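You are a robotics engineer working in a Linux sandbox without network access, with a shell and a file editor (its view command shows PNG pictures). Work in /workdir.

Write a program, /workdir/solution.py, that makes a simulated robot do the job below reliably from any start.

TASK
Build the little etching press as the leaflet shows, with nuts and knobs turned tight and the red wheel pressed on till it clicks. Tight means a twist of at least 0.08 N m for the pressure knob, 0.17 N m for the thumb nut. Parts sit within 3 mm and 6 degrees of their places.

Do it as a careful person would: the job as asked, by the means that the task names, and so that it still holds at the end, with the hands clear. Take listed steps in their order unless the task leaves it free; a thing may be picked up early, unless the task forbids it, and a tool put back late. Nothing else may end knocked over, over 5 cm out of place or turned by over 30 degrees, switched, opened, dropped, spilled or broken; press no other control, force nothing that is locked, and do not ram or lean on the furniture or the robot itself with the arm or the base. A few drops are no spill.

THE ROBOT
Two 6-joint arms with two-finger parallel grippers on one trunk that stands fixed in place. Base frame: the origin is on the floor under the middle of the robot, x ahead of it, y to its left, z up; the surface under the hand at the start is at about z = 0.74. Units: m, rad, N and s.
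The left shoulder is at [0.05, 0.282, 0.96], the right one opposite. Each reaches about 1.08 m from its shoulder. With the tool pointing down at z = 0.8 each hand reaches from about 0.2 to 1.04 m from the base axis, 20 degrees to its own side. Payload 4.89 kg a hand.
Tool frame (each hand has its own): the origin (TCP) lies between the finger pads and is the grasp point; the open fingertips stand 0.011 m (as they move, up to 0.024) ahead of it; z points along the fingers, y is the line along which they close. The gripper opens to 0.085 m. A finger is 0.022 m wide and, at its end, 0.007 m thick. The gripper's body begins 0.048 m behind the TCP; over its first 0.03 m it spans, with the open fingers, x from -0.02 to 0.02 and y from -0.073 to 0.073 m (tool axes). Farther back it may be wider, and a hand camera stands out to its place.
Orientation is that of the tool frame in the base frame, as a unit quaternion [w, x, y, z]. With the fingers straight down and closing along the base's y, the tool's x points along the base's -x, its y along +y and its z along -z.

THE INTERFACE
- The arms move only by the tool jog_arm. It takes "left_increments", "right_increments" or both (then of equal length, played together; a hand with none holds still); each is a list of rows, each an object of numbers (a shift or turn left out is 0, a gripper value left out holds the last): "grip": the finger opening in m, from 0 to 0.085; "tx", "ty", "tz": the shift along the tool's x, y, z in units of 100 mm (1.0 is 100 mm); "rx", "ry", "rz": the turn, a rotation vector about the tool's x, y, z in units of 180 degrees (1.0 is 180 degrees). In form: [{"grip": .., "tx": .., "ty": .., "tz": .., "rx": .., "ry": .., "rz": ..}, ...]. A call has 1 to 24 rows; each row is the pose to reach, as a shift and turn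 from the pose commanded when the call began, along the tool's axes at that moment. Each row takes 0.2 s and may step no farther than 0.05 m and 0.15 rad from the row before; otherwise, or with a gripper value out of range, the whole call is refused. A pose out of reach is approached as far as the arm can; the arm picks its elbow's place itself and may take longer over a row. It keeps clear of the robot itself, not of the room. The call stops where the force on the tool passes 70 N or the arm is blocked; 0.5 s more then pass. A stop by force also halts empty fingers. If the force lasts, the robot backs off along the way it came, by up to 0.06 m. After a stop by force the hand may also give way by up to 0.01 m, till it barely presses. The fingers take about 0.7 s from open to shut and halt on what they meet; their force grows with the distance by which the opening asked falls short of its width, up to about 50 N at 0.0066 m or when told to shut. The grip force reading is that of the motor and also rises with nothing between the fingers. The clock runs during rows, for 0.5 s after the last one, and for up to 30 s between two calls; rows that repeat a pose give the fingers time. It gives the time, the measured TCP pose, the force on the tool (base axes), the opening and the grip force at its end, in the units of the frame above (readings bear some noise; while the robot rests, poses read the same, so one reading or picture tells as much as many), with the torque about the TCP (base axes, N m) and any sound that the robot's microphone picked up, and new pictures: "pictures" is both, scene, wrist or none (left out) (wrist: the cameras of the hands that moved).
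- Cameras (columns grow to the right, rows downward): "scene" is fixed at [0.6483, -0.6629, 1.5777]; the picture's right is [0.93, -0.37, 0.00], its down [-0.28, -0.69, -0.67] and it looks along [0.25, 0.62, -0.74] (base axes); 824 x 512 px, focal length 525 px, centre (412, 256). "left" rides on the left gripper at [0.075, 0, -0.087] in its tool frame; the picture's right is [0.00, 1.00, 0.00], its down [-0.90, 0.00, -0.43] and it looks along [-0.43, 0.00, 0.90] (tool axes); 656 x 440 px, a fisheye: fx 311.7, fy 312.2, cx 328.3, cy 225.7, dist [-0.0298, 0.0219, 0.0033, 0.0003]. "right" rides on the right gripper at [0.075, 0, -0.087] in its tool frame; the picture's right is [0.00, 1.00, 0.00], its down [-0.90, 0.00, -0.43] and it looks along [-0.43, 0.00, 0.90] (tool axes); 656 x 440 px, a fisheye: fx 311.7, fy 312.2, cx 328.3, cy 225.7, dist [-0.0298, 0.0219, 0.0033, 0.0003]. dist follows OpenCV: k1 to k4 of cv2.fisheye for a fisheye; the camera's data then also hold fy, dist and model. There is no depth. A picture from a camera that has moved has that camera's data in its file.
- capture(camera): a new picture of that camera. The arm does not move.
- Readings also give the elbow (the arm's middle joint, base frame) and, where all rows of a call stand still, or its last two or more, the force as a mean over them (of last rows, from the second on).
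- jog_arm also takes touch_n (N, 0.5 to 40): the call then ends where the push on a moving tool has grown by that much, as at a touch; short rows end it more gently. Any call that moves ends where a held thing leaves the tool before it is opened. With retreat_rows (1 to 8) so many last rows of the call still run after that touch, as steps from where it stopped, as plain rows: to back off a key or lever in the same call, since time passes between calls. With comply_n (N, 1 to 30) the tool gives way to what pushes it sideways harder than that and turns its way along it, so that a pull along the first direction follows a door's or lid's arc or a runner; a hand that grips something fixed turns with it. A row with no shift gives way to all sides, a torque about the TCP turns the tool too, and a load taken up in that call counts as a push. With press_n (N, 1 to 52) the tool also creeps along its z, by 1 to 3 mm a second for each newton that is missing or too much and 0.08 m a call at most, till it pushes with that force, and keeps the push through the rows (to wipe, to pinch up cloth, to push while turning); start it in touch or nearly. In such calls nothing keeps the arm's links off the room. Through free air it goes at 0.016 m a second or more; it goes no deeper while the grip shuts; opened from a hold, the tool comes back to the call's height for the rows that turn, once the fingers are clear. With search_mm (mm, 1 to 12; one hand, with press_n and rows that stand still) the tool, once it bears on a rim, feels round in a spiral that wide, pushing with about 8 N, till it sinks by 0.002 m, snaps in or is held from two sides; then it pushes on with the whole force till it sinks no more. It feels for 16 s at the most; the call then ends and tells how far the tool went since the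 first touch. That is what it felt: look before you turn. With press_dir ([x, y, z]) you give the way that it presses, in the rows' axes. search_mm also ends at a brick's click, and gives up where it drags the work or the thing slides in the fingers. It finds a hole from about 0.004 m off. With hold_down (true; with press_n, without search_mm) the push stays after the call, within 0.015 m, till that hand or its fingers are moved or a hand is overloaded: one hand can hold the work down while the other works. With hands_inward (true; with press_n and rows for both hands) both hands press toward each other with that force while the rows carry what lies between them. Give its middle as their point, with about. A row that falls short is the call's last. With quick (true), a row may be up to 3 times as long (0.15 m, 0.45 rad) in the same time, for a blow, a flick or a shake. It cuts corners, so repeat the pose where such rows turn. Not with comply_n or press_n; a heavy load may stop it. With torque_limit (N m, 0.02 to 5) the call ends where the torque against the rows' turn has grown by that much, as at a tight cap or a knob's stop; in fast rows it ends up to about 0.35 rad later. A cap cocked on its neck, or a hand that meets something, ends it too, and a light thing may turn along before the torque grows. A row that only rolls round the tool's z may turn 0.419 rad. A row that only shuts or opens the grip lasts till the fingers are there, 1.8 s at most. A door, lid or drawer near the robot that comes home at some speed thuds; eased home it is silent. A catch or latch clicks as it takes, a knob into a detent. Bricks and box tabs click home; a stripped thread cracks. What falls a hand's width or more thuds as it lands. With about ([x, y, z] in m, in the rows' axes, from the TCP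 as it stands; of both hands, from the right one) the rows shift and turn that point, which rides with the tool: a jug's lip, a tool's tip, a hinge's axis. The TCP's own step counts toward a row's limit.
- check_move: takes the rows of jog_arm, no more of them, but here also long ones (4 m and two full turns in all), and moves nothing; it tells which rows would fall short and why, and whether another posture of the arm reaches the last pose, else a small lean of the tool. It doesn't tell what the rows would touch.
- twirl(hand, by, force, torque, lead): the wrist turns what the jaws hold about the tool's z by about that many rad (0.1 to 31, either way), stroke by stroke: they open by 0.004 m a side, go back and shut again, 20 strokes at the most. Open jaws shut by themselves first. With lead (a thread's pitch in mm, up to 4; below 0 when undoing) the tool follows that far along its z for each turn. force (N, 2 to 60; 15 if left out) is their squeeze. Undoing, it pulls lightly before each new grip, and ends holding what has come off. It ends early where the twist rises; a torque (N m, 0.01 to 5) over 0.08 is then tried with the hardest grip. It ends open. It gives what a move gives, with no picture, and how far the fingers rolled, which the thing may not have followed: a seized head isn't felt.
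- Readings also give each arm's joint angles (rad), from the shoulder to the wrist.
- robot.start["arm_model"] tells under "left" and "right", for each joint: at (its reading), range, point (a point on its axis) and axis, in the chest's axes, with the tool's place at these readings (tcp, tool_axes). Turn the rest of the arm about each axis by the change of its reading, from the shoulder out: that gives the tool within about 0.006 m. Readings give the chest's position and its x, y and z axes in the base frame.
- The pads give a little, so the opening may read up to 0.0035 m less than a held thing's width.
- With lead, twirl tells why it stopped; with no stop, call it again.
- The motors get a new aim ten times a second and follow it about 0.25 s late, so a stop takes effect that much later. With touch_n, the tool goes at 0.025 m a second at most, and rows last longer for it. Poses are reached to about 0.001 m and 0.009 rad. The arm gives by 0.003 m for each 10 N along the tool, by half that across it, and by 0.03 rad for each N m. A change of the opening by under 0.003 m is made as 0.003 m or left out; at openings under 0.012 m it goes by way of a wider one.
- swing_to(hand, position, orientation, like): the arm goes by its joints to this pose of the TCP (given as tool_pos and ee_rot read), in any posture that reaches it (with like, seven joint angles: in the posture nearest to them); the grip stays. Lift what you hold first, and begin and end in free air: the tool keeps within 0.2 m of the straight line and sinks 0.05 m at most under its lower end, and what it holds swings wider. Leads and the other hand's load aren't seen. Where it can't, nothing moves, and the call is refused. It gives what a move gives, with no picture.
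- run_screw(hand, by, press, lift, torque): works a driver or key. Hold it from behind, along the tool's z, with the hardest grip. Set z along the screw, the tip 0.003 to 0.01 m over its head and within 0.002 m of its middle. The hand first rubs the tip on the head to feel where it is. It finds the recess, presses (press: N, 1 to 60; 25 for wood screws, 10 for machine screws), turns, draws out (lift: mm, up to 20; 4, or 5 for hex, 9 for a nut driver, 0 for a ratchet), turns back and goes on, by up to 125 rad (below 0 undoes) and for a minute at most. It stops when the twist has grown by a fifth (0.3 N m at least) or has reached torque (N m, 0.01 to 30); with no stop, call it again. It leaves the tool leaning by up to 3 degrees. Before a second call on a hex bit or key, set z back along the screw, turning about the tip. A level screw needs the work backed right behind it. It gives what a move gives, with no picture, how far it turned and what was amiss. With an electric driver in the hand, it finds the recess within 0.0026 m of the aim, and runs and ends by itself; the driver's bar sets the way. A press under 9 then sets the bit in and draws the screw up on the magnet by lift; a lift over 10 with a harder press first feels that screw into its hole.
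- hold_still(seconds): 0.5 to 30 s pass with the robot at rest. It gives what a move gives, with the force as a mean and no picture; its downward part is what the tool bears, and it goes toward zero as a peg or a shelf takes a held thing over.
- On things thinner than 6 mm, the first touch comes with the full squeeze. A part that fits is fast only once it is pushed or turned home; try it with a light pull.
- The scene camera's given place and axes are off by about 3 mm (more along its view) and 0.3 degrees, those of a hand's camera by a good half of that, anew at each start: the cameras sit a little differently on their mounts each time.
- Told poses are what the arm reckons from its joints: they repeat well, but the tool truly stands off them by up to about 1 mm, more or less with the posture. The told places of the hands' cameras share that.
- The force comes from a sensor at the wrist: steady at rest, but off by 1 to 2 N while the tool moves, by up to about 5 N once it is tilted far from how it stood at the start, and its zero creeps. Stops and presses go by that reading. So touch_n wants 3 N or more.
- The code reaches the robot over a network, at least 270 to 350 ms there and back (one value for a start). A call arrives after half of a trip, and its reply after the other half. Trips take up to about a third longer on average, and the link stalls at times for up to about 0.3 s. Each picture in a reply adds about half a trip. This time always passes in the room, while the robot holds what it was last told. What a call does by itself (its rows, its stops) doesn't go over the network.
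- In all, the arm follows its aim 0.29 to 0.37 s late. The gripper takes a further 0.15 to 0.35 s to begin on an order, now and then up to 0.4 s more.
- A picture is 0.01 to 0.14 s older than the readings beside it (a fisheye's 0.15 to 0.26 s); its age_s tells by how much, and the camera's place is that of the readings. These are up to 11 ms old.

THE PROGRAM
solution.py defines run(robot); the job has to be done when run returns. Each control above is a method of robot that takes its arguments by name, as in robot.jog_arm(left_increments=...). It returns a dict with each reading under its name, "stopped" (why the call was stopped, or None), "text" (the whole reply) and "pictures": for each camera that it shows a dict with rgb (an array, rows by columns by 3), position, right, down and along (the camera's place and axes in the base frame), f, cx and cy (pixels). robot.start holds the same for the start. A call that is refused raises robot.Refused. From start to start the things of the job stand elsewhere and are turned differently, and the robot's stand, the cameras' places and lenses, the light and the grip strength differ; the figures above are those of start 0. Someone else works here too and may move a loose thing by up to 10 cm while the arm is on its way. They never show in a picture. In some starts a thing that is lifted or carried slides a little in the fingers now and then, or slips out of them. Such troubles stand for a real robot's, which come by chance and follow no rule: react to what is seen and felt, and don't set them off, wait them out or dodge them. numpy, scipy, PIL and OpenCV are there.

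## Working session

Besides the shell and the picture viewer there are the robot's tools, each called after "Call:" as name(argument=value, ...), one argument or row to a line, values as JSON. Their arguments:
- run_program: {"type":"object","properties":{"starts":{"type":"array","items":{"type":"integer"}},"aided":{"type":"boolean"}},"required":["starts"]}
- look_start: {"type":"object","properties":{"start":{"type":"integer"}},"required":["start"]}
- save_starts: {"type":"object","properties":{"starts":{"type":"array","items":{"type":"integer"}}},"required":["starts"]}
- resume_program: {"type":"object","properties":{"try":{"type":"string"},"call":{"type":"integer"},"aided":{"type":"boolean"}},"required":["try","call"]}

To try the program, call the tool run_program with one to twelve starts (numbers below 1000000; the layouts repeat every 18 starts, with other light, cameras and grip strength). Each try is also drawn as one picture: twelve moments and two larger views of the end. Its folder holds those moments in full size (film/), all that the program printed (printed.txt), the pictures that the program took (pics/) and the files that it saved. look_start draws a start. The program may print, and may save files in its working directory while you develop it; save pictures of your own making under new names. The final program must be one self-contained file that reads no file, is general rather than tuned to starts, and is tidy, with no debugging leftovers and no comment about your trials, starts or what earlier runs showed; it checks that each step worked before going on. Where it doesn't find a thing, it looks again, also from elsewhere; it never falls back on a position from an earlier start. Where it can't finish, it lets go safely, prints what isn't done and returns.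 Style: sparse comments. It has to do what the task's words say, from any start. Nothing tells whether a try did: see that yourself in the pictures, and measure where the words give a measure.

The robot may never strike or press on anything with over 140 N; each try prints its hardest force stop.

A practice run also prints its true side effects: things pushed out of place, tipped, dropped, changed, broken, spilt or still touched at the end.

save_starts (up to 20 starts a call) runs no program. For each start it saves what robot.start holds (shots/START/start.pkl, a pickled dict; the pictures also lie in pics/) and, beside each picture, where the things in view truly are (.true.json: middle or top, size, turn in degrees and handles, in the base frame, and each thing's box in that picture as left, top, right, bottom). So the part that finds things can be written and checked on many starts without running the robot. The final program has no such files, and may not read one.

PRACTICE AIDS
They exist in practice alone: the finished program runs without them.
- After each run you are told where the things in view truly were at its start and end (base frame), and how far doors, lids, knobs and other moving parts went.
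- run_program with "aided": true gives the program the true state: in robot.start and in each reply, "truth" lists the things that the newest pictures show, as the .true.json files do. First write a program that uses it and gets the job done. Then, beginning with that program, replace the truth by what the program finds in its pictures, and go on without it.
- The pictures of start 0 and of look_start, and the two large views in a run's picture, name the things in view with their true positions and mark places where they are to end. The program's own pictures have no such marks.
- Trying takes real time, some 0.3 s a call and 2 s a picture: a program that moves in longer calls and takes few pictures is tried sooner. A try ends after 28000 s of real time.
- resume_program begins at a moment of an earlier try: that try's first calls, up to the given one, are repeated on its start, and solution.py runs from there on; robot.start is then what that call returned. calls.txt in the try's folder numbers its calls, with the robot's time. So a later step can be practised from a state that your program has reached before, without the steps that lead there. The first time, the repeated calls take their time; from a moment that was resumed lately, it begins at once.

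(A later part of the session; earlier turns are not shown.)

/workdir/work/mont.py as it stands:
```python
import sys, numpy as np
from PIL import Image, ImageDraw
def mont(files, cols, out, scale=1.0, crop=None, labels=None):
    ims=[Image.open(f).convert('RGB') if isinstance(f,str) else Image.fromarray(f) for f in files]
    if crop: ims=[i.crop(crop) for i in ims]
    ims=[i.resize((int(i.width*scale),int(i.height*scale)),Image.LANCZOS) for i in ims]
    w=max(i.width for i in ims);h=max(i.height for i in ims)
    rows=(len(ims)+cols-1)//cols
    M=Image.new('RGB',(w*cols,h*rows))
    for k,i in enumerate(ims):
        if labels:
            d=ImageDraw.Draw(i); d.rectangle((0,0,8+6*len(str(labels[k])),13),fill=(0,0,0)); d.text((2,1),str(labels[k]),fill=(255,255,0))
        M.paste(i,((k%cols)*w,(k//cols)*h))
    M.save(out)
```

```bash
cd /workdir; cat src/a_geom.py src/b_view.py
```

```text
"""Builds the little etching press with two arms, guided by the hand cameras."""
import functools
import itertools

import cv2
import numpy as np
from scipy.spatial.transform import Rotation

MM = 0.001
X, Y, Z = np.eye(3)


# ---------------------------------------------------------------- geometry

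def unit(v):
    v = np.asarray(v, float)
    return v / (np.linalg.norm(v, axis=-1, keepdims=True) + 1e-12)


def spin(vector):
    return cv2.Rodrigues(np.asarray(vector, float))[0]


def turn(axis, degrees):
    return spin(unit(axis) * np.radians(degrees))


def rotvec(R):
    return Rotation.from_matrix(R).as_rotvec()


def pose(p=(0, 0, 0), R=np.eye(3)):
    T = np.eye(4)
    T[:3, :3], T[:3, 3] = R, p
    return T


def inverse(T):
    return pose(-T[:3, :3].T @ T[:3, 3], T[:3, :3].T)


def apply(T, points):
    return np.asarray(points) @ T[:3, :3].T + T[:3, 3]


def shifted(T, by):
    return pose(T[:3, 3] + by, T[:3, :3])


def turned(T, R, about=None):
    about = T[:3, 3] if about is None else about
    return pose(about + R @ (T[:3, 3] - about), R @ T[:3, :3])


def angle(a, b):
    return np.degrees(np.arccos(np.clip(unit(a) @ unit(b), -1, 1)))


def align(a, b):
    """The smallest rotation that takes direction a to b."""
    axis = np.cross(a, b)
    return turn(axis if np.linalg.norm(axis) > 1e-9 else np.cross(a, [0.6, 0.48, 0.64]), angle(a, b))


def gap(A, B):
    return np.linalg.norm(A[:3, 3] - B[:3, 3]), np.linalg.norm(rotvec(A[:3, :3].T @ B[:3, :3]))


def between(A, B, share):
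    R = A[:3, :3] @ spin(rotvec(A[:3, :3].T @ B[:3, :3]) * share)
    return pose(A[:3, 3] + (B[:3, 3] - A[:3, 3]) * share, R)


def span(limits):
    return (-limits, limits) if np.isscalar(limits) else limits


def box(x, y, z, look):
    """A box between limits in mm; one number stands for plus and minus."""
    ends = np.array([span(x), span(y), span(z)], float) * MM
    return False, np.eye(3), ends.mean(1), (ends[:, 1] - ends[:, 0]) / 2, look


def rod(axis, limits, radius, look, at=(0, 0, 0)):
    """A cylinder along an axis, in mm."""
    low, high = span(limits)
    centre = (np.array(at, float) + axis * (low + high) / 2) * MM
    return True, align(Z, axis), centre, np.array([radius, radius, (high - low) / 2]) * MM, look


class Shape:
    """A set of boxes and cylinders."""

    def __init__(self, solids):
        self.solids = list(solids)
        self.round, self.R, self.c, self.half, self.look = (np.array(a) for a in zip(*self.solids))

    def at(self, T):
        return Shape(zip(self.round, T[:3, :3] @ self.R, apply(T, self.c), self.half, self.look))

    def __add__(self, other):
        return Shape(self.solids + other.solids)

    def near(self, point, reach):
        keep = np.linalg.norm(self.c - point, axis=1) - np.linalg.norm(self.half, axis=1) < reach
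        keep[0] = True
        return Shape(itertools.compress(self.solids, keep))

    def distance(self, points):
        """Signed distance of each point to the nearest solid."""
        q = (points[None] - self.c[:, None]) @ self.R
        d = np.abs(q) - self.half[:, None]
        d[self.round, :, 0] = np.hypot(q[self.round, :, 0], q[self.round, :, 1]) - self.half[self.round, :1]
        d[self.round, :, 1] = -1
        return (np.linalg.norm(np.maximum(d, 0), axis=2) + np.minimum(d.max(2), 0)).min(0)

    def cast(self, eye, rays):
        """Distance, solid and surface normal where each ray first hits."""
        o, d, h = (eye - self.c)[:, None] @ self.R, rays[None] @ self.R + 1e-12, self.half[:, None]
        middle, spread = -o / d, h / np.abs(d)
        r = self.round
        a = d[r, :, 0] ** 2 + d[r, :, 1] ** 2
        b = (o[r, :, 0] * d[r, :, 0] + o[r, :, 1] * d[r, :, 1]) / a
        square = b * b - (o[r, :, 0] ** 2 + o[r, :, 1] ** 2 - h[r, :, 0] ** 2) / a
        middle[r, :, :2] = -b[..., None]
        spread[r, :, :2] = (np.sign(square) * np.sqrt(np.abs(square)))[..., None]
        enter = middle - spread
        t = enter.max(2)
        t[(t > (middle + spread).min(2)) | (t < 0)] = 9.0
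        solid, ray = t.argmin(0), np.arange(len(rays))
        t, face, local = t[solid, ray], enter[solid, ray].argmax(1), d[solid, ray]
        normal = -np.eye(3)[face] * np.sign(local)
        wall = r[solid] & (face < 2)
        normal[wall] = unit((o[solid, 0] + local * t[:, None])[wall] * [1, 1, 0])
        return t, solid, (self.R[solid] @ normal[..., None])[..., 0]

    def edges(self, eye, step):
        """Points and tangents along all edges and outlines, hidden ones included."""
        points, tangents = [], []
        for is_round, R, c, h, _ in self.solids:
            h, lines = h + 0.02 * MM, []
            if is_round:
                a = np.linspace(0, 2 * np.pi, max(12, int(2 * np.pi * h[0] / step)), endpoint=False)
                ring = np.stack([np.cos(a), np.sin(a), 0 * a], 1)
                e = (eye - c) @ R
                for end in (-1, 1) if h[2] > 0.5 * MM else (np.sign(e[2]),):
                    points.append((ring * h[0] + Z * h[2] * end) @ R.T + c)
                    tangents.append(ring[:, [1, 0, 2]] * [-1, 1, 0] @ R.T)
                if np.hypot(*e[:2]) > h[0]:
                    for a in np.arctan2(e[1], e[0]) + np.arccos(h[0] / np.hypot(*e[:2])) * np.array([-1, 1]):
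                        lines.append((np.array([np.cos(a), np.sin(a), 0]) * h[0], 2))
            else:
                lines = [(np.roll([0, a, b], k) * h, k) for k in range(3) for a in (-1, 1) for b in (-1, 1)]
            for start, k in lines:
                count = int(2 * h[k] / step + 0.3)
                if count:
                    along = ((np.arange(count) + 0.5) / count * 2 - 1) * h[k]
                    points.append(R @ start + c + along[:, None] * R[:, k])
                    tangents.append(np.tile(R[:, k], (count, 1)))
        return np.vstack(points), np.vstack(tangents)

    def outline(self, view, others, step):
        """The edges that show in a picture, as points and tangents."""
        eye = view.eye
        points, tangents = self.edges(eye, step)
        keep = view.inside(view.project(points)) & (np.abs((unit(points - eye) * tangents).sum(1)) < 0.97)
        points, tangents = points[keep], tangents[keep]
        if not len(points):
            return points, tangents
        depth = np.linalg.norm(points - eye, axis=1)
        aside = unit(np.cross(points - eye, tangents)) * 0.25 * MM
        (t0, _, _), (t1, s1, n1), (t2, s2, n2) = (self.cast(eye, unit(points + aside * k - eye)) for k in (0, 1, -1))
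        keep = (t0 > depth - 0.4 * MM) & (np.minimum(t1, t2) < 8)
        keep &= (np.abs(t1 - t2) > 4 * MM) | ((n1 * n2).sum(1) < 0.7) | (self.look[s1] != self.look[s2])
        for cover, wide in ((others, 0), (view.hand, 5), (view.hand, -5)):
            if cover and keep.any():
                keep[keep] = cover.cast(eye, unit(points + aside * wide - eye)[keep])[0] > depth[keep] - 1.5 * MM
        return points[keep], tangents[keep]

    def skin(self, step):
        """Points all over the surface."""
        points = []
        for is_round, R, c, h, _ in self.solids:
            axes = [np.linspace(-1, 1, int(np.ceil(2 * s / step)) + 1) for s in h]
            p = np.stack(np.meshgrid(*axes), -1).reshape(-1, 3)
            p = p[np.abs(p).max(1) > 0.999]
            if is_round:
                p[:, :2] = unit(p[:, :2]) * np.abs(p[:, :2]).max(1, keepdims=True)
            points.append(p * h @ R.T + c)
        return np.vstack(points)


class Wire:
    """Straight edges that are always in sight."""

    def __init__(self, ends):
        self.ends = np.asarray(ends, float)

    def at(self, T):
        return Wire(apply(T, self.ends))

    def outline(self, view, others, step):
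        lines = [np.linspace(a, b, int(np.linalg.norm(b - a) / step) + 2) for a, b in self.ends]
        return np.vstack(lines), np.vstack([np.tile(unit(p[-1] - p[0]), (len(p), 1)) for p in lines])


# ---------------------------------------------------------------- cameras

class View:
    """A picture with its camera's pose and lens."""

    def __init__(self, picture):
        u, _, vt = np.linalg.svd(np.array([picture["right"], picture["down"], picture["along"]], float).T)
        self.T = pose(picture["position"], u @ vt)
        self.focal = np.array([picture["f"], picture.get("fy", picture["f"])], float)
        self.centre = np.array([picture["cx"], picture["cy"]], float)
        self.lens = np.array(picture["dist"], float) if picture.get("model") == "fisheye" else None
        self.rgb = picture["rgb"].astype(np.float32)
        self.soft = cv2.GaussianBlur(self.rgb, (0, 0), 0.7)
        self.hand = None

    def moved(self, T):
        other = object.__new__(View)
        other.__dict__.update(self.__dict__)
        other.T = T @ self.T
        other.hand = self.hand and self.hand.at(T)
        return other

    @property
    def eye(self):
        return self.T[:3, 3]

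    def bend(self, theta):
        t, k = theta * theta, self.lens
        return 1 + t * (k[0] + t * (k[1] + t * (k[2] + t * k[3])))

    def project(self, points):
        q = (points - self.eye) @ self.T[:3, :3]
        if self.lens is None:
            return q[..., :2] / np.maximum(q[..., 2:], 1e-6) * self.focal + self.centre
        r = np.hypot(q[..., :1], q[..., 1:2]) + 1e-12
        theta = np.arctan2(r, q[..., 2:])
        return q[..., :2] / r * theta * self.bend(theta) * self.focal + self.centre

    def inside(self, uv, margin=4):
        rows, columns = self.rgb.shape[:2]
        ok = (uv > margin).all(-1) & (uv < [columns - 1 - margin, rows - 1 - margin]).all(-1)
        return ok if self.lens is None else ok & (np.linalg.norm((uv - self.centre) / self.focal, axis=-1) < 1.0)

    def colours(self, uv):
        flat = uv.reshape(-1, 2).astype(np.float32)
        padded = np.resize(flat, (len(flat) // 512 + 1, 512, 2))
        found = cv2.remap(self.soft, padded, None, cv2.INTER_LINEAR, borderMode=cv2.BORDER_REPLICATE)
        return found.reshape(-1, 3)[:len(flat)].reshape(uv.shape[:-1] + (3,))

    def across(self, points, tangents, reach):
        """Edge strength every half pixel across each edge, and the pixels that a shift of its point makes."""
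        uv = self.project(points)
        along = unit(self.project(points + tangents * 1e-5) - uv)
        normal = along[:, ::-1] * [1, -1]
        line = uv[:, None] + normal[:, None] * np.arange(-reach - 1, reach + 1.1, 0.5)[:, None]
        left, mid, right = (self.colours(line + along[:, None] * k) for k in (-1.5, 0, 1.5))
        mean = (left + mid + right) / 3
        change = np.linalg.norm(mean[:, 3:-1] - mean[:, 1:-3], axis=2)
        sideways = np.linalg.norm(right - left, axis=2)[:, 2:-2] / 3
        slope = np.stack([((self.project(points + axis * 1e-5) - uv) * normal).sum(1) for axis in np.eye(3)], 1)
        return change, sideways, slope / 1e-5


def edge_peaks(change, sideways, count=3):
    """Place in pixels and weight of the clearest edges on each profile."""
    before, mid, after = change[:, :-2], change[:, 1:-1], change[:, 2:]
    clear = np.maximum(mid - 1.5 * sideways[:, 1:-1] - 1, 0) * ((mid > before) & (mid >= after))
    place = np.arange(mid.shape[1]) - (mid.shape[1] - 1) / 2
    place = (place + (before - after) / (2 * np.minimum(before + after - 2 * mid, -1e-6))) / 2
    best = np.argsort(-clear, axis=1)[:, :count]
    clear = np.take_along_axis(clear, best, 1)
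    return np.clip(np.take_along_axis(place, best, 1), -99, 99), clear / (clear + 6)


def twist(shift=(), about=(), mm=1.0, degrees=1.0):
    """Rows of the ways a thing may be off: along and about the given axes, each by its usual amount."""
    rows = [np.r_[a * MM * mm, 0, 0, 0] for a in shift] + [np.r_[0, 0, 0, a * np.radians(degrees)] for a in about]
    return np.array(rows)


def nudge(T, motion):
    return pose(T[:3, 3] + motion[:3], spin(motion[3:]) @ T[:3, :3])


def measure(views, shape, T, others, reach, step):
    """For all edge points: profiles, and pixels per unit of motion of the shape."""
    placed, found = shape.at(T), []
    for view in views:
        points, tangents = placed.outline(view, others, step)
        if len(points):
            change, sideways, slope = view.across(points, tangents, reach)
            found.append((change, sideways, np.hstack([slope, np.cross(points - T[:3, 3], slope)])))
    return [np.vstack(a) for a in zip(*found)]


def fit(views, shape, T, freedom, others=None, reaches=(8, 3), step=2.5 * MM):
    """Moves the shape within its freedom till its edges lie on the pictures'. Gives the pose and their support."""
    total, support = np.zeros(len(freedom)), 0.0
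    draws = np.random.default_rng(0).normal(size=(1500, len(freedom)))
    for reach in reaches:
        found = measure(views, shape, T, others, reach, step)
        if not found or len(found[0]) < 12:
            return T, 0.0
        change, sideways, J = found[0], found[1], found[2] @ freedom.T
        place, weight = edge_peaks(change, sideways)
        x = np.zeros(len(freedom))
        if reach > 4:
            grid = np.arange(-reach - 1, reach + 1.1, 0.5)
            field = (weight[..., None] * np.exp(-(grid - place[..., None]) ** 2 / 3)).max(1)
            scale = np.minimum(1, 0.4 * reach / (np.sqrt((J ** 2).mean(0)) + 1e-9))
            for shrink in (1, 0.35):
                tries = np.vstack([x, x + draws * scale * shrink])
                index = np.clip(np.rint((tries @ J.T + reach + 1) * 2).astype(int), 0, len(grid) - 1)
                x = tries[(field[np.arange(len(J)), index].sum(1) - ((tries + total) ** 2).sum(1)).argmax()]
        for sigma in (1.6, 1.3, 1.0, 0.8, 0.7, 0.7, 0.6, 0.6):
            share = weight * np.exp(-(place - (J @ x)[:, None]) ** 2 / (2 * sigma ** 2))
            trust = share / (share.sum(1, keepdims=True) + 0.15) * weight / 2
            x = np.linalg.solve((J.T * trust.sum(1)) @ J + np.eye(len(x)), J.T @ (trust * place).sum(1) - total)
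        support = float((weight * np.exp(-(place - (J @ x)[:, None]) ** 2 / 2)).max(1).mean())
        total += x
        T = nudge(T, x @ freedom)
    return T, support
```

```bash
cd /workdir; cat src/c_parts.py src/d_arm.py
```

```text
# ---------------------------------------------------------------- the hand

HALF_OUTLINE = np.array([
    [(-11, 42.7, -21), (-11, 42.7, 6)], [(-7, 42.6, 10.8), (7, 42.6, 10.8)], [(10, 44.3, 8.9), (10, 48.3, 9)],
    [(11, 49, 7), (11, 49.1, 2)], [(11, 44.5, -26.5), (11, 49, -26.6)], [(11, 8.2, -49.1), (11, 14.7, -49.1)],
    [(11, 1.3, -50.8), (11, 6.4, -49.5)], [(19.5, 29.4, -49.5), (19.5, 20.9, -59.4)]]) * MM
OPEN_HAND = Wire(np.vstack([HALF_OUTLINE, HALF_OUTLINE * [1, -1, 1]]))


def mount_error(views):
    """Where the open fingers seem to stand, in views that are given in the tool's frame."""
    freedom = twist((X, Y, Z), (X, Y, Z), 1.5, 0.17)
    starts = [pose(np.array(p) * MM) for p in itertools.product((-2, 2), repeat=3)]
    found = [fit(views[:2], OPEN_HAND, T, freedom, reaches=(12, 6, 3), step=1.5 * MM) for T in starts]
    best = max(found, key=lambda f: f[1])[0]
    return fit(views, OPEN_HAND, pose(best[:3, 3]), freedom, reaches=(3, 3, 2), step=0.5 * MM)


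def tip_of(width):
    """How far the fingertips stand ahead of the TCP at this opening."""
    return (np.sqrt(57.5 ** 2 - (width / MM / 2 - 5.7) ** 2) - 33) * MM


def link(a, b, half_x, thickness):
    a, b = np.r_[0, a] * MM, np.r_[0, b] * MM
    half = np.array([half_x * MM, thickness / 2 * MM, np.linalg.norm(b - a) / 2])
    return False, align(Z, unit(b - a)), (a + b) / 2, half, "hand"


@functools.lru_cache(maxsize=None)
def hand_model(width_mm):
    """The hand at this opening, with points on the fingertips and on the rest."""
    h, t = width_mm / 2, tip_of(width_mm * MM) / MM
    tips, rest = [], [box(20, 42, (-90, -48), "hand"), rod(Z, (-245, -92), 39, "hand"),
                      box((-55, -30), 20, (-120, -80), "hand"), box((64, 100), 16, (-113, -80), "hand"),
                      box((36, 72), 9, (-122, -97), "hand")]
    for s in (-1, 1):
        elbow = (s * (63 + h * 0.12), -62 - h * 0.5)
        tips += [box(11, sorted((s * h, s * (h + 7.5))), (t - 37.5, t), "hand"),
                 box(11, sorted((s * h, s * (h + 13))), (t - 38, t - 6), "hand")]
        rest += [link((s * (h + 4), t - 45), (s * (h + 31), t - 47), 13.5, 14),
                 link((s * (h + 27), t - 45), elbow, 13.5, 12), link(elbow, (s * 35, -80), 10, 16),
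                 link((s * (h + 9), t - 50), (s * 13, -77), 19.5, 12)]
    return Shape(tips + rest), Shape(tips).skin(5.5 * MM), Shape(rest).skin(16 * MM)


def hand_at(width):
    return hand_model(int(round(width / MM)))


# ---------------------------------------------------------------- the kit
# All in the axes of the finished press: x along the rollers, away from the wheel; y along the bed; z up.

PAIRS = list(itertools.product((-1, 1), repeat=2))
STUD_TOP = 146 * MM
BOARD_TOP, TABLE_TOP = -10 * MM, -19 * MM

BASE = Shape([box(57, 100, (-10, 0), "blue")]
             + [box(29.3, sorted((k * 78, k * 92)), (0, 50), "blue") for k in (-1, 1)]
             + [box(sorted((j * 29.3, j * 35.7)), sorted((k * 78, k * 92)), (0, 55.5), "blue") for j, k in PAIRS]
             + [rod(Z, (0, 146), 2.8, "steel", (j * 45, k * 40, 0)) for j, k in PAIRS])
HOLDER = Shape([box((-170, -140), (-370, -270), (-10, 10), "rack")]
               + [rod(Z, (9.5, 10.1), 4.8, "dark", (-155, y, 0)) for y in (-350, -290)])
BOARD = Shape([box((-205, 145), 400, (-19, -10), "wood")])
RACKS = Shape([box((45, 95), (y - 18, y + 18), (-10, -5), "rack") for y in (-171, -241)]
              + [box((105 + k * 10.7 - 3, 105 + k * 10.7 + 3), (y - 40, y + 40), (-10, 0), "rack")
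                 for y in (200, 335) for k in (-1, 1)]
              + [box((81 + k * 11 - 3, 81 + k * 11 + 3), (-355, -307), (-10, 2), "rack") for k in (-1, 1)]
              + [box((x - 20, x + 20), (270 + k * y - 6, 270 + k * y + 6), (-10, -2), "rack")
                 for x, y in ((-152, 50), (-67, 50), (22, 70)) for k in (-1, 1)])
TABLE = Shape([box((-265, 500), 900, (-50, -19), "table")])
KEEP_OUT = Shape([(False, turn(Y, 25), np.array([0.262, -0.25, 0.105]), np.array([0.05, 0.3, 0.2]), "air"),
                  box(250, (450, 900), (-19, 60), "air")])
FIXTURE = TABLE + BOARD + HOLDER + RACKS + BASE


def patch(x, y, z):
    """Points, in mm, where the finger pads may bear."""
    axes = [np.linspace(*span(s), int(np.ptp(span(s)) / 1.5) + 1) for s in (x, y, z)]
    return np.stack(np.meshgrid(*axes), -1).reshape(-1, 3)


class Hold:
    """A way to close the fingers on a part: along which axis, how wide, and around which points."""

    def __init__(self, axis, width, anchors, bearing, depths, asides=(0,), cost=0.0):
        self.axis, self.width, self.cost = axis, width * MM, cost
        self.anchors, self.bearing = np.array(anchors, float) * MM, bearing * MM
        self.offsets = [(d * MM, u * MM) for d in depths for u in asides]


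class Kind:
    def __init__(self, name, solids, middle, holds, axis=None, flips=True):
        self.name, self.shape, self.holds, self.axis = name, Shape(solids), holds, axis
        self.middle = np.array(middle, float) * MM
        self.skin = self.shape.skin(4 * MM)
        spins = [turn(axis, a) for a in range(0, 360, 15)] if axis is not None else [np.eye(3)]
        self.alike = np.array([pose(R=F @ S) for F in ([np.eye(3), turn(Z, 180)] if flips else [np.eye(3)])
                               for S in spins])


def slab(name, length, width, height, look):
    ends = (length / 2 - 18, length / 2 - 10)
    anchors = [(0, s * y, height) for y in ends for s in (-1, 1)]
    hold = Hold(X, width, anchors, patch(0, length / 2, (0, height)), (height - 3, height - 1.5, height + 3), (-8, 0, 8))
    return Kind(name, [box(width / 2, length / 2, (0, height), look)], (0, 0, height / 2), [hold])


ROLLER = [rod(X, 33, 16, "steel"), rod(X, 37, 9, "steel"), rod(X, 54, 6.5, "steel")]
ROLLER_HOLD = Hold(Y, 32, [(x, 0, 0) for x in (-8, 0, 8)], patch(33, 0, 1.5), (5, 8))
FRAME_LEGS = np.vstack([patch(0, (-52, -8), (60, 119)), patch(0, (8, 52), (60, 119))])
CORNERS = (-6, 0, 6)

FRAME = Kind("side frame",
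             [box(7, 7.4, (0, 26), "blue")] + [box(7, sorted((k * 7.4, k * 52)), (0, 119), "blue") for k in (-1, 1)]
             + [rod(Z, (118.5, 119.1), 3.3, "dark", (0, k * 40, 0)) for k in (-1, 1)],
             (0, 0, 57), [Hold(X, 14, [(0, y, 119) for y in (-22, -10, 0, 10, 22)], FRAME_LEGS, (22, 30))])
DRIVE_ROLLER = Kind("drive roller", ROLLER + [rod(X, (-72, -54), 4.8, "brass")], (0, 0, 0), [ROLLER_HOLD], X, False)
TOP_ROLLER = Kind("top roller", ROLLER, (0, 0, 0), [ROLLER_HOLD], X)
BED = slab("press bed", 210, 56, 8, "brown")
GREY_FELT = slab("grey felt", 160, 52, 5, "grey")
CREAM_FELT = slab("cream felt", 160, 52, 5, "cream")
BLOCK = Kind("bearing block",
             [box(7.8, 6.8, (0, 22), "brass"), rod(Z, (21.5, 22.1), 4, "slate")]
             + [box(sorted((k * 7.8, k * 10.5)), 13, (4, 22), "brass") for k in (-1, 1)], (0, 0, 12),
             [Hold(X, 21, [(0, 0, 13)], patch(0, 13, (4, 22)), (-3, -1, 1, 4, 7), CORNERS),
              Hold(Y, 26, [(0, 0, 13)], np.vstack([patch((k * 9, k * 9), 0, (4, 22)) for k in (-1, 1)]),
                   (1, 4, 7), (0,), 1.0)])
BAR = Kind("bridge bar",
           [box(9, 52, (0, 12), "steel"), rod(Z, (11.5, 12.05), 8, "brass"), rod(Z, (11.5, 12.1), 4, "dark")]
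           + [rod(Z, (11.5, 12.1), 3.7, "dark", (0, k * 40, 0)) for k in (-1, 1)], (0, 0, 6),
           [Hold(X, 18, [(0, y, 6) for y in (-20, 0, 20)], patch(0, 52, (0, 12)), (-1, 1.5, 4), CORNERS)])
NUT = Kind("thumb nut", [rod(Z, (0, 13), 12.4, "brass"), rod(Z, (12.5, 13.1), 2.9, "dark")], (0, 0, 6.5),
           [Hold(X, 24.6, [(0, 0, 6.5)], patch(0, 1.5, (0, 13)), (0, 2, 3.5, 4.7, 7), CORNERS)], Z, False)
KNOB = Kind("pressure knob",
            [rod(Z, (32, 46), 13.3, "black"), rod(Z, (18, 32), 6, "steel"), rod(Z, (0, 18), 3.7, "steel")], (0, 0, 30),
            [Hold(X, 26.6, [(0, 0, 39)], patch(0, 1.5, (32, 46)), (2, 4, 6, 9), CORNERS)], Z, False)
WHEEL = Kind("red wheel", [rod(X, 7, 26.7, "red"), rod(X, (-8.5, 0), 9, "brass")], (0, 0, 0),
             [Hold(Y, 53.4, [(0, 0, 0)], patch(7, 0, 1.5), (5, 8, 11), CORNERS)], X, False)


# ---------------------------------------------------------------- the arms

class Trouble(Exception):
    """A step did not work out."""


UPPER_ARM, FOREARM, SIDEWAYS, WRIST, HAND_LENGTH = 0.425, 0.392, 0.134, 0.1, 0.242
JOINTS = [0, 1, 3, 4, 5, 6]
WIDE_OPEN = 0.085


def dot(a, b):
    return (a * b).sum(-1)


class Arm:
    def __init__(self, robot, name):
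        self.robot, self.name, self.side = robot, name, 1 if name == "right" else -1
        model = robot.start["arm_model"][name]
        self.root = np.array(model["point"][0]) + robot.start["chest position"]
        self.limits = np.array(model["range"])[JOINTS] + [0.1, -0.1]
        self.limits[2, 0], self.limits[4] = 0.3, (0.5, np.pi - 0.5)
        self.read(robot.start)
        self.told_mount = self.mount = inverse(self.T) @ View(robot.start["pictures"][name]).T
        self.opening, self.part = WIDE_OPEN, None

    def read(self, reply):
        self.reply = reply
        value = lambda key: np.array(reply[f"{self.name}_{key}"], float)
        self.T = pose(value("tool_pos"), Rotation.from_quat(np.roll(value("ee_rot"), -1)).as_matrix())
        self.force, self.torque = value("wrist_force"), value("wrist_torque")
        self.width, self.q = float(value("width")), value("joint angles")[JOINTS]
        return reply

    def joints_for(self, T):
        """Joint angles with the elbow up for one or many poses; NaN where out of reach."""
        x, z = T[..., :3, 0], T[..., :3, 2]
        w = T[..., :3, 3] - HAND_LENGTH * z - self.root
        with np.errstate(invalid="ignore"):
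            heading = np.arctan2(w[..., 1], w[..., 0]) - self.side * np.arcsin(SIDEWAYS / np.hypot(w[..., 0], w[..., 1]))
            u = np.stack([np.cos(heading), np.sin(heading), 0 * heading], -1)
            v = np.cross(Z, u)
            n = unit(np.cross(z, v))
            out, up = dot(w - WRIST * n, u), (w - WRIST * n)[..., 2]
            elbow = np.arccos((out ** 2 + up ** 2 - UPPER_ARM ** 2 - FOREARM ** 2) / (2 * UPPER_ARM * FOREARM))
            lift = np.arctan2(out, up) - np.arctan2(FOREARM * np.sin(elbow), UPPER_ARM + FOREARM * np.cos(elbow))
            q = np.stack([self.side * heading, lift, elbow, lift + elbow + np.arctan2(n[..., 2], dot(n, u)),
                          np.arccos(self.side * dot(z, v)),
                          self.side * np.arctan2(dot(np.cross(x, n), z), -dot(x, n))], -1)
            q[~((q > self.limits[:, 0]) & (q < self.limits[:, 1])).all(-1)] = np.nan
        return q

    def links_at(self, q):
        """The tool's pose at these joint angles, and points along the forearm and wrist."""
        u = turn(Z, np.degrees(self.side * q[0])) @ X
        v, fore, dip = np.cross(Z, u), q[1] + q[2], q[1] + q[2] - q[3]
        elbow = self.root + UPPER_ARM * (np.sin(q[1]) * u + np.cos(q[1]) * Z)
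        end = elbow + FOREARM * (np.sin(fore) * u + np.cos(fore) * Z)
        n = np.cos(dip) * u - np.sin(dip) * Z
        z = self.side * v * np.cos(q[4]) + np.cross(v, n) * np.sin(q[4])
        x = spin(z * self.side * q[5]) @ -n
        bend = end + self.side * SIDEWAYS * v
        T = pose(bend + WRIST * n + HAND_LENGTH * z, np.array([x, np.cross(z, x), z]).T)
        return T, np.array([(elbow + end) / 2, end, (end + bend) / 2, bend, bend + WRIST * n])

    def reaches(self, T):
        return not np.isnan(self.joints_for(T)[0])

    def drawn_in(self, T):
        """The nearest pose toward the shoulder that the arm reaches."""
        inward = unit((self.root - T[:3, 3]) * [1, 1, 0])
        return next((P for P in (shifted(T, inward * d) for d in np.arange(0, 0.2, 0.005)) if self.reaches(P)), None)

    def row(self, T):
        step = inverse(self.T) @ T
        values = np.r_[step[:3, 3] * 10, rotvec(step[:3, :3]) / np.pi]
        return dict(zip(("tx", "ty", "tz", "rx", "ry", "rz"), map(float, values)))

    def send(self, rows, **options):
        return self.read(self.robot.jog_arm(**{f"{self.name}_increments": rows}, **options))

    def follow(self, path, opening=None, **options):
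        """Plays poses as rows. Gives the reason if the robot stopped early."""
        picture = options.pop("pictures", None)
        if opening is not None:
            self.opening = float(np.clip(opening, 0, WIDE_OPEN))
        while path:
            rows, path = [self.row(T) for T in path[:24]], path[24:]
            if opening is not None:
                rows[0]["grip"] = self.opening
            last = {"pictures": picture} if picture and not path else {}
            if self.send(rows, **options, **last)["stopped"]:
                return self.reply["stopped"]
        return None

    def line(self, T, step=0.04, start=None):
        start = self.T if start is None else start
        far, wide = gap(start, T)
        count = int(max(far / step, wide / 0.13)) + 1
        return [between(start, T, (k + 1) / count) for k in range(count)]

    def move(self, T, step=0.04, **options):
        return self.follow(self.line(T, step), **options)

    def grip(self, opening, **options):
        return self.follow([self.T], opening, **options)

    def view(self):
        """The newest picture of this hand's camera, taken now if the last reply has none."""
        picture = self.reply.get("pictures", {}).get(self.name)
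        view = View(picture or self.read(self.robot.capture(camera=self.name))["pictures"][self.name])
        view.tool = view.T @ inverse(self.told_mount)
        view.T = view.tool @ self.mount
        view.hand = hand_at(self.width)[0].at(view.tool)
        return view
```

```bash
cd /workdir; cat src/e_plan.py work/dev.py work/t_plan.py
```

```text
# ---------------------------------------------------------------- planning

DOWN = np.diag([-1.0, 1.0, -1.0])
LEANS = sorted({s * a for a in (0, 8, 15, 22, 30, 38, 45, 52, 60, 75, 90, 105, 120, 135, 150, 165, 180)
                for s in (-1, 1)} - {-180})
HOVER = 0.04


class Part:
    def __init__(self, kind, T):
        self.kind, self.T, self.built, self.grip = kind, T, False, None

    @property
    def middle(self):
        return apply(self.T, self.kind.middle)

    @property
    def shape(self):
        return self.kind.shape.at(self.T)


class Room:
    """Everything that a hand has to keep clear of."""

    def __init__(self, shape):
        self.shape = shape
        small = Shape(s for s in shape.solids if s[4] not in ("air", "table", "wood") and s[3].min() > 0.6 * MM)
        self.points = small.edges(np.array([0.0, 0.0, 1.0]), 6 * MM)[0]

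    def clearance(self, T, opening, load=None):
        """Free space around the hand at this pose, and around the points that it carries."""
        hand, tips, rest = hand_at(opening)
        centre = apply(T, [0, 0, -0.05])
        close = self.points[np.linalg.norm(self.points - centre, axis=1) < 0.16]
        free = min(0.05, self.shape.near(T[:3, 3], 0.11).distance(apply(T, tips)).min(),
                   self.shape.near(centre, 0.17).distance(apply(T, rest)).min() - 1.5 * MM)
        if len(close):
            free = min(free, hand.distance(apply(inverse(T), close)).min())
        if load is not None:
            free = min(free, self.shape.near(T[:3, 3], 0.25).distance(apply(T, load)).min())
        return free

    def along(self, path, opening, load, needs):
        """Whether each pose of a path has the free space it needs."""
        spare, last = -1.0, path[0]
        for T, need in zip(path, needs):
            far, wide = gap(last, T)
            spare, last = spare - far - 0.17 * wide, T
            if spare < need:
                spare = self.clearance(T, opening, load)
                if spare < need:
                    return False
        return True


def joint_path(arm, start, goal, step):
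    qa, qb = arm.joints_for(start), arm.joints_for(goal)
    qa = arm.q if np.isnan(qa[0]) else qa
    coarse = [arm.links_at(qa + (qb - qa) * s)[0] for s in np.linspace(0, 1, 9)]
    size = np.array([gap(a, b) for a, b in zip(coarse, coarse[1:])]).max(0) * 8
    count = int(max(size[0] / step, size[1] / (step * 3.2))) + 1
    return [arm.links_at(qa + (qb - qa) * k / count)[0] for k in range(1, count)] + [goal]


def route(arm, room, goal, opening, step):
    """Poses that lead clear of everything to the goal: up, across and down."""
    load = None if arm.part is None else apply(inverse(arm.part.grip), arm.part.kind.shape.skin(9 * MM))
    ends = [(T[:3, 3], room.clearance(T, opening, load) - MM) for T in (arm.T, goal)]

    def free(path):
        needs = [min(0.012, *(c + 0.2 * np.linalg.norm(T[:3, 3] - p) for p, c in ends)) for T in path]
        return room.along(path, opening, load, needs)

    @functools.lru_cache(maxsize=None)
    def above(end, rise):
        foot = (arm.T, goal)[end]
        top = arm.drawn_in(shifted(foot, Z * rise)) if rise else foot
        return top if top is not None and (not rise or free(arm.line(top, 0.01, foot))) else None

    for rises in sorted(itertools.product((0, 0.03, 0.07, 0.12, 0.17, 0.23, 0.29), repeat=2), key=sum):
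        first, last = above(0, rises[0]), above(1, rises[1])
        if first is not None and last is not None and free(joint_path(arm, first, last, 0.012)):
            up = arm.line(first, step) + [first] if rises[0] else []
            down = [last] + arm.line(goal, step, last) if rises[1] else []
            return up + joint_path(arm, first, last, step) + down
    raise Trouble("no free way for the arm")


@functools.lru_cache(maxsize=None)
def grips_of(kind):
    """Poses of the hand in the part's frame, their widths, and how poorly they hold."""
    found = []
    for hold in kind.holds:
        tip = tip_of(hold.width)
        rest = hand_at(hold.width)[2]
        for anchor, lean, (depth, aside) in itertools.product(hold.anchors, LEANS, hold.offsets):
            z = turn(hold.axis, lean) @ -Z
            x = np.cross(hold.axis, z)
            G = pose(anchor - z * (tip - depth) - x * aside, np.array([x, hold.axis, z]).T)
            on = apply(inverse(G), hold.bearing)[:, ::2]
            on = on[(np.abs(on[:, 0]) < 11 * MM) & (on[:, 1] < tip) & (on[:, 1] > tip - 37 * MM)]
            if len(on) < 6:
                continue
            spread = np.linalg.norm(on.std(0)) / MM
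            lever = np.linalg.norm(on.mean(0) - apply(inverse(G), kind.middle)[::2]) / MM
            off_pad = np.abs(on[:, 0].mean()) / MM
            cost = hold.cost + (5 + lever / 8) / spread + off_pad / 12 + 8 / len(on)
            if spread > 1.5 and kind.shape.distance(apply(G, rest)).min() > 3 * MM:
                found += [(G, hold.width, cost), (G @ pose(R=turn(Z, 180)), hold.width, cost)]
    return tuple(np.array(a) for a in zip(*found))


def strain(arm, hands, *ways):
    """How awkward these poses of the hand are, there and shifted along each way; infinite if out of reach."""
    lean = np.degrees(np.arccos(np.clip(-hands[..., 2, 2], -1, 1)))
    cost = np.where(lean < 77, (lean / 45) ** 2 + 6 * hands[..., 2, 1] ** 2, np.inf)
    for way in (0 * Z,) + ways:
        moved = hands.copy()
        moved[..., :3, 3] += way
        q = arm.joints_for(moved)
        cost = cost + 4 * np.maximum(0.6 - q[..., 2], 0) + 0.04 * q[..., 5] ** 2 + np.maximum(np.abs(q[..., 5]) - 2.5, 0)
    return np.where(np.isnan(cost), np.inf, cost)


class Stop:
    """Where a part is taken or left: its possible poses there, and the straight way in from free space."""

    def __init__(self, poses, way, spare):
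        self.poses, self.way, self.spare = np.array(poses), way, spare

    def costs(self, arm, room, grips, widths):
        hands = self.poses[None] @ grips[:, None]
        cost = strain(arm, hands, self.way)
        ok = np.nonzero(np.isfinite(cost))
        if len(ok[0]):
            w = widths[ok[0]][:, None]
            corners = np.array([(x * 11 * MM, y, 1) for x, y in PAIRS]) * np.stack(
                [np.ones_like(w), w / 2 + 5 * MM, tip_of(w)], -1)
            points = corners @ hands[ok][:, :3, :3].swapaxes(1, 2) + hands[ok][:, None, :3, 3]
            near = room.shape.near(points.mean((0, 1)), np.ptp(points, axis=(0, 1)).max())
            free = np.concatenate([near.distance(p) for p in np.array_split(points.reshape(-1, 3), len(w) // 900 + 1)])
            cost[ok] += np.where(free.reshape(-1, 4).min(1) > 1.0 * MM, 0, np.inf)
        return hands, cost

    def opening(self, room, hand, width):
        """The widest opening with which the hand gets in and out here, or None."""
        path = [shifted(hand, self.way * s) for s in np.linspace(0, 1, int(np.linalg.norm(self.way) / 0.008) + 2)]
        needs = [1.0 * MM] * len(path)
        if room.along(path, width, None, needs):
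            return next((width + s for s in self.spare if room.along(path, width + s, None, needs)), None)
        return None


class Plan:
    def __init__(self, cost, arm, grip, width, ends):
        self.cost, self.arm, self.grip, self.width = cost, arm, grip, width
        self.poses, self.openings = [e[0] for e in ends], [e[1] for e in ends]


def plan_grip(arms, room, kind, stops, bias=None, patience=250):
    """The best arm and grip that suit all the stops, or None."""
    grips, widths, base = grips_of(kind)
    base = base if bias is None else base + bias(grips)
    tables = [[stop.costs(arm, room, grips, widths) for stop in stops] for arm in arms]
    totals = np.array([base + sum(cost.min(1) for _, cost in table) for table in tables])
    checked = {}
    for _ in range(patience):
        a, g = np.unravel_index(totals.argmin(), totals.shape)
        if not np.isfinite(totals[a, g]):
            break
        ends = []
        for s, (stop, (hands, cost)) in enumerate(zip(stops, tables[a])):
            k = cost[g].argmin()
            key = (s, np.round(hands[g, k], 5).tobytes())
            if key not in checked:
                checked[key] = stop.opening(room, hands[g, k], widths[g])
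            if checked[key] is None:
                cost[g, k] = np.inf
                totals[a, g] = base[g] + sum(c[g].min() for _, c in tables[a])
                break
            ends.append((stop.poses[k], checked[key]))
        else:
            return Plan(totals[a, g], arms[a], grips[g], widths[g], ends)
    return None
import sys, json, glob, os, pickle, time
sys.path.insert(0,'/workdir/work')
from PIL import Image
from mont import mont
def _src(skip=()):
    return ''.join(open(f).read() for f in sorted(glob.glob('/workdir/src/[a-y]_*.py')))
open('/workdir/work/_all.py','w').write(_src())
from _all import *
import _all
np.set_printoptions(precision=2,suppress=True,linewidth=170)
def pic(p):
    p=p.replace('.png','')
    d=json.load(open(p+'.json')); d['rgb']=np.array(Image.open(p+'.png').convert('RGB')); return d
def lv(p): return View(pic(p))
def qpose(p,q): return pose(p,Rotation.from_quat(np.roll(q,-1)).as_matrix())
def overlay(view, shapes, zoom=3, pad=12, others=None, gamma=0.8, step=1.5e-3, size=None, centre=None):
    pts=[view.project(s.outline(view,others,step)[0]) for s in shapes]
    allp=np.vstack(pts)
    if not len(allp): allp=np.array([[0,0],[655,439.]])
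    lo=np.maximum(allp.min(0)-pad,0).astype(int); hi=np.minimum(allp.max(0)+pad,view.rgb.shape[1::-1]).astype(int)
    if size: zoom=min(size[0]/(hi-lo)[0],size[1]/(hi-lo)[1])
    im=(255*(view.rgb[lo[1]:hi[1],lo[0]:hi[0]]/255)**gamma).astype(np.uint8)
    im=cv2.resize(im,None,fx=zoom,fy=zoom,interpolation=cv2.INTER_CUBIC)
    for k,p in enumerate(pts):
        for u in (p-lo+0.5)*zoom-0.5: cv2.circle(im,(int(u[0]*16),int(u[1]*16)),14,[(0,255,0),(255,0,255),(0,255,255),(255,0,0)][k%4],-1,cv2.LINE_AA,4)
    return im

def ray(v,uv):
    uv=np.asarray(uv,float); q=(uv-v.centre)/v.focal
    r=np.linalg.norm(q,axis=-1,keepdims=True)+1e-12; t=r.copy()
    if v.lens is None: t=np.arctan(r)
    else:
        for _ in range(8): t=r/v.bend(t)
    return np.concatenate([q/r*np.sin(t),np.cos(t)],-1)@v.T[:3,:3].T
def on_plane(v,uv,k,val):
    d=ray(v,uv); return v.eye+d*((val-v.eye[k])/d[...,k])[...,None]
_K={}
def cal(run,hand,start):
    key=(run,hand)
    if key not in _K:
        s=pickle.load(open(f'/workdir/shots/{start}/start.pkl','rb'))
        H=qpose(s[hand+'_tool_pos'],s[hand+'_ee_rot'])
        v=View(s['pictures'][hand]).moved(inverse(H))
        C,sup=mount_error([v])
        _K[key]=(v.T,inverse(C)@v.T)
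        print('cal',hand,C[:3,3]*1000,sup)
    return _K[key]
def cv(run,n,hand,start=0):
    told,true=cal(run,hand,start)
    v=lv(f'/workdir/runs/{run}/pics/{n:03d}_{hand}')
    H=v.T@inverse(told); v.T=H@true; v.H=H
    return v
def grid(v,o,ex,ey,x0,x1,y0,y1,res,step=5,gain=1.3):
    o=np.asarray(o,float)*MM
    a,b=np.meshgrid(np.arange(x0,x1,res),np.arange(y1,y0,-res))
    m=v.project(o+(a[...,None]*np.asarray(ex)+b[...,None]*np.asarray(ey))*MM).astype(np.float32)
    im=np.clip(cv2.remap(v.rgb,m[...,0],m[...,1],cv2.INTER_CUBIC),0,255)
    im=(255*(im/255.)**(1/gain)).astype(np.uint8); ov=im.copy()
    for x in np.arange(np.ceil(x0/step)*step,x1,step):
        u=int(round((x-x0)/res)); cv2.line(ov,(u,0),(u,im.shape[0]),(0,255,255),1)
        if round(x/step)%2==0: cv2.putText(im,'%d'%round(x),(u+1,im.shape[0]-3),0,0.35,(255,0,0),1)
    for y in np.arange(np.ceil(y0/step)*step,y1,step):
        u=int(round((y1-y)/res)); cv2.line(ov,(0,u),(im.shape[1],u),(0,255,255),1)
        if round(y/step)%2==0: cv2.putText(im,'%d'%round(y),(1,u-1),0,0.35,(255,0,0),1)
    return cv2.addWeighted(im,0.75,ov,0.25,0)
from dev import *
class Rb: pass
NAMES={'drive roller':DRIVE_ROLLER,'top roller':TOP_ROLLER,'press bed':BED,'grey press felt':GREY_FELT,'cream press felt':CREAM_FELT,'side frame':FRAME,'bearing block':BLOCK,'bridge bar':BAR,'thumb nut':NUT,'pressure knob':KNOB}
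def parts_of(i):
    seen={}
    for c in ['scene','left','right']:
        for t in json.load(open(f'/workdir/shots/{i}/pics/000_{c}.true.json'))['things']: seen[(t['name'],tuple(t['centre']))]=t
    out=[]
    for t in seen.values():
        k=NAMES[t['name']]; c=np.array(t['centre']); R=turn(Z,t['yaw']+90)
        if k is DRIVE_ROLLER: T=pose(c+[0.009,0,0]); off=c[1]+0.111
        elif k is TOP_ROLLER: T=pose(c)
        else:
            if t['tilt']: R=turn(Z,t['yaw'])@turn(Y,t['tilt'])
            h=k.skin[:,2].max(); T=pose(c-R@Z*h/2,R)
        out.append(Part(k,T))
    out.append(Part(WHEEL,pose([0.926,-0.271+off,0.7757])))
    return pose([0.845,0.06+off,0.759]),out
STEPS=[(FRAME,(45,0,0),155),(FRAME,(-45,0,0),155),(DRIVE_ROLLER,(0,0,34),100),(BED,(0,0,50),75),(GREY_FELT,(0,0,58),67),(CREAM_FELT,(0,0,63),62),(TOP_ROLLER,(0,0,84),50),
 (BLOCK,(45,0,90.5),35),(BLOCK,(-45,0,90.5),35),(BAR,(45,0,119),33),(BAR,(-45,0,119),33)]+[(NUT,(j*45,k*40,140),12) for j,k in PAIRS]+[(KNOB,(45,0,127),10),(WHEEL,(-61,0,34),0)]
if __name__=='__main__':
  for i in map(int,sys.argv[1:]):
    rb=Rb(); rb.start=pickle.load(open(f'/workdir/shots/{i}/start.pkl','rb')); arms=[Arm(rb,n) for n in ('left','right')]
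    P,parts=parts_of(i); line=[]
    for kind,at,rise in STEPS:
        part=[p for p in parts if p.kind is kind and not p.built][0]
        shape=(FIXTURE+KEEP_OUT).at(P)
        for p in parts:
            if p is not part: shape=shape+p.shape
        room=Room(shape); goal=P@pose(np.array(at)*MM); t=time.time()
        plan=plan_grip(arms,room,kind,[Stop(part.T@kind.alike,Z*HOVER,(0.016,0.008)),Stop(goal@kind.alike,Z*rise*MM if rise else -X*0.03,(0.007,0.004))])
        if plan is None: line.append(f'{kind.name}: NONE ({time.time()-t:.1f}s)')
        else: line.append(f'{kind.name}: {plan.arm.name[0]} c{plan.cost:.1f} lean {angle((plan.poses[0]@plan.grip)[:3,2],-Z):.0f}/{angle((plan.poses[1]@plan.grip)[:3,2],-Z):.0f} ({time.time()-t:.1f}s)')
        part.T=goal; part.built=True
    print(i,P[1,3].round(2),'; '.join(line))
```

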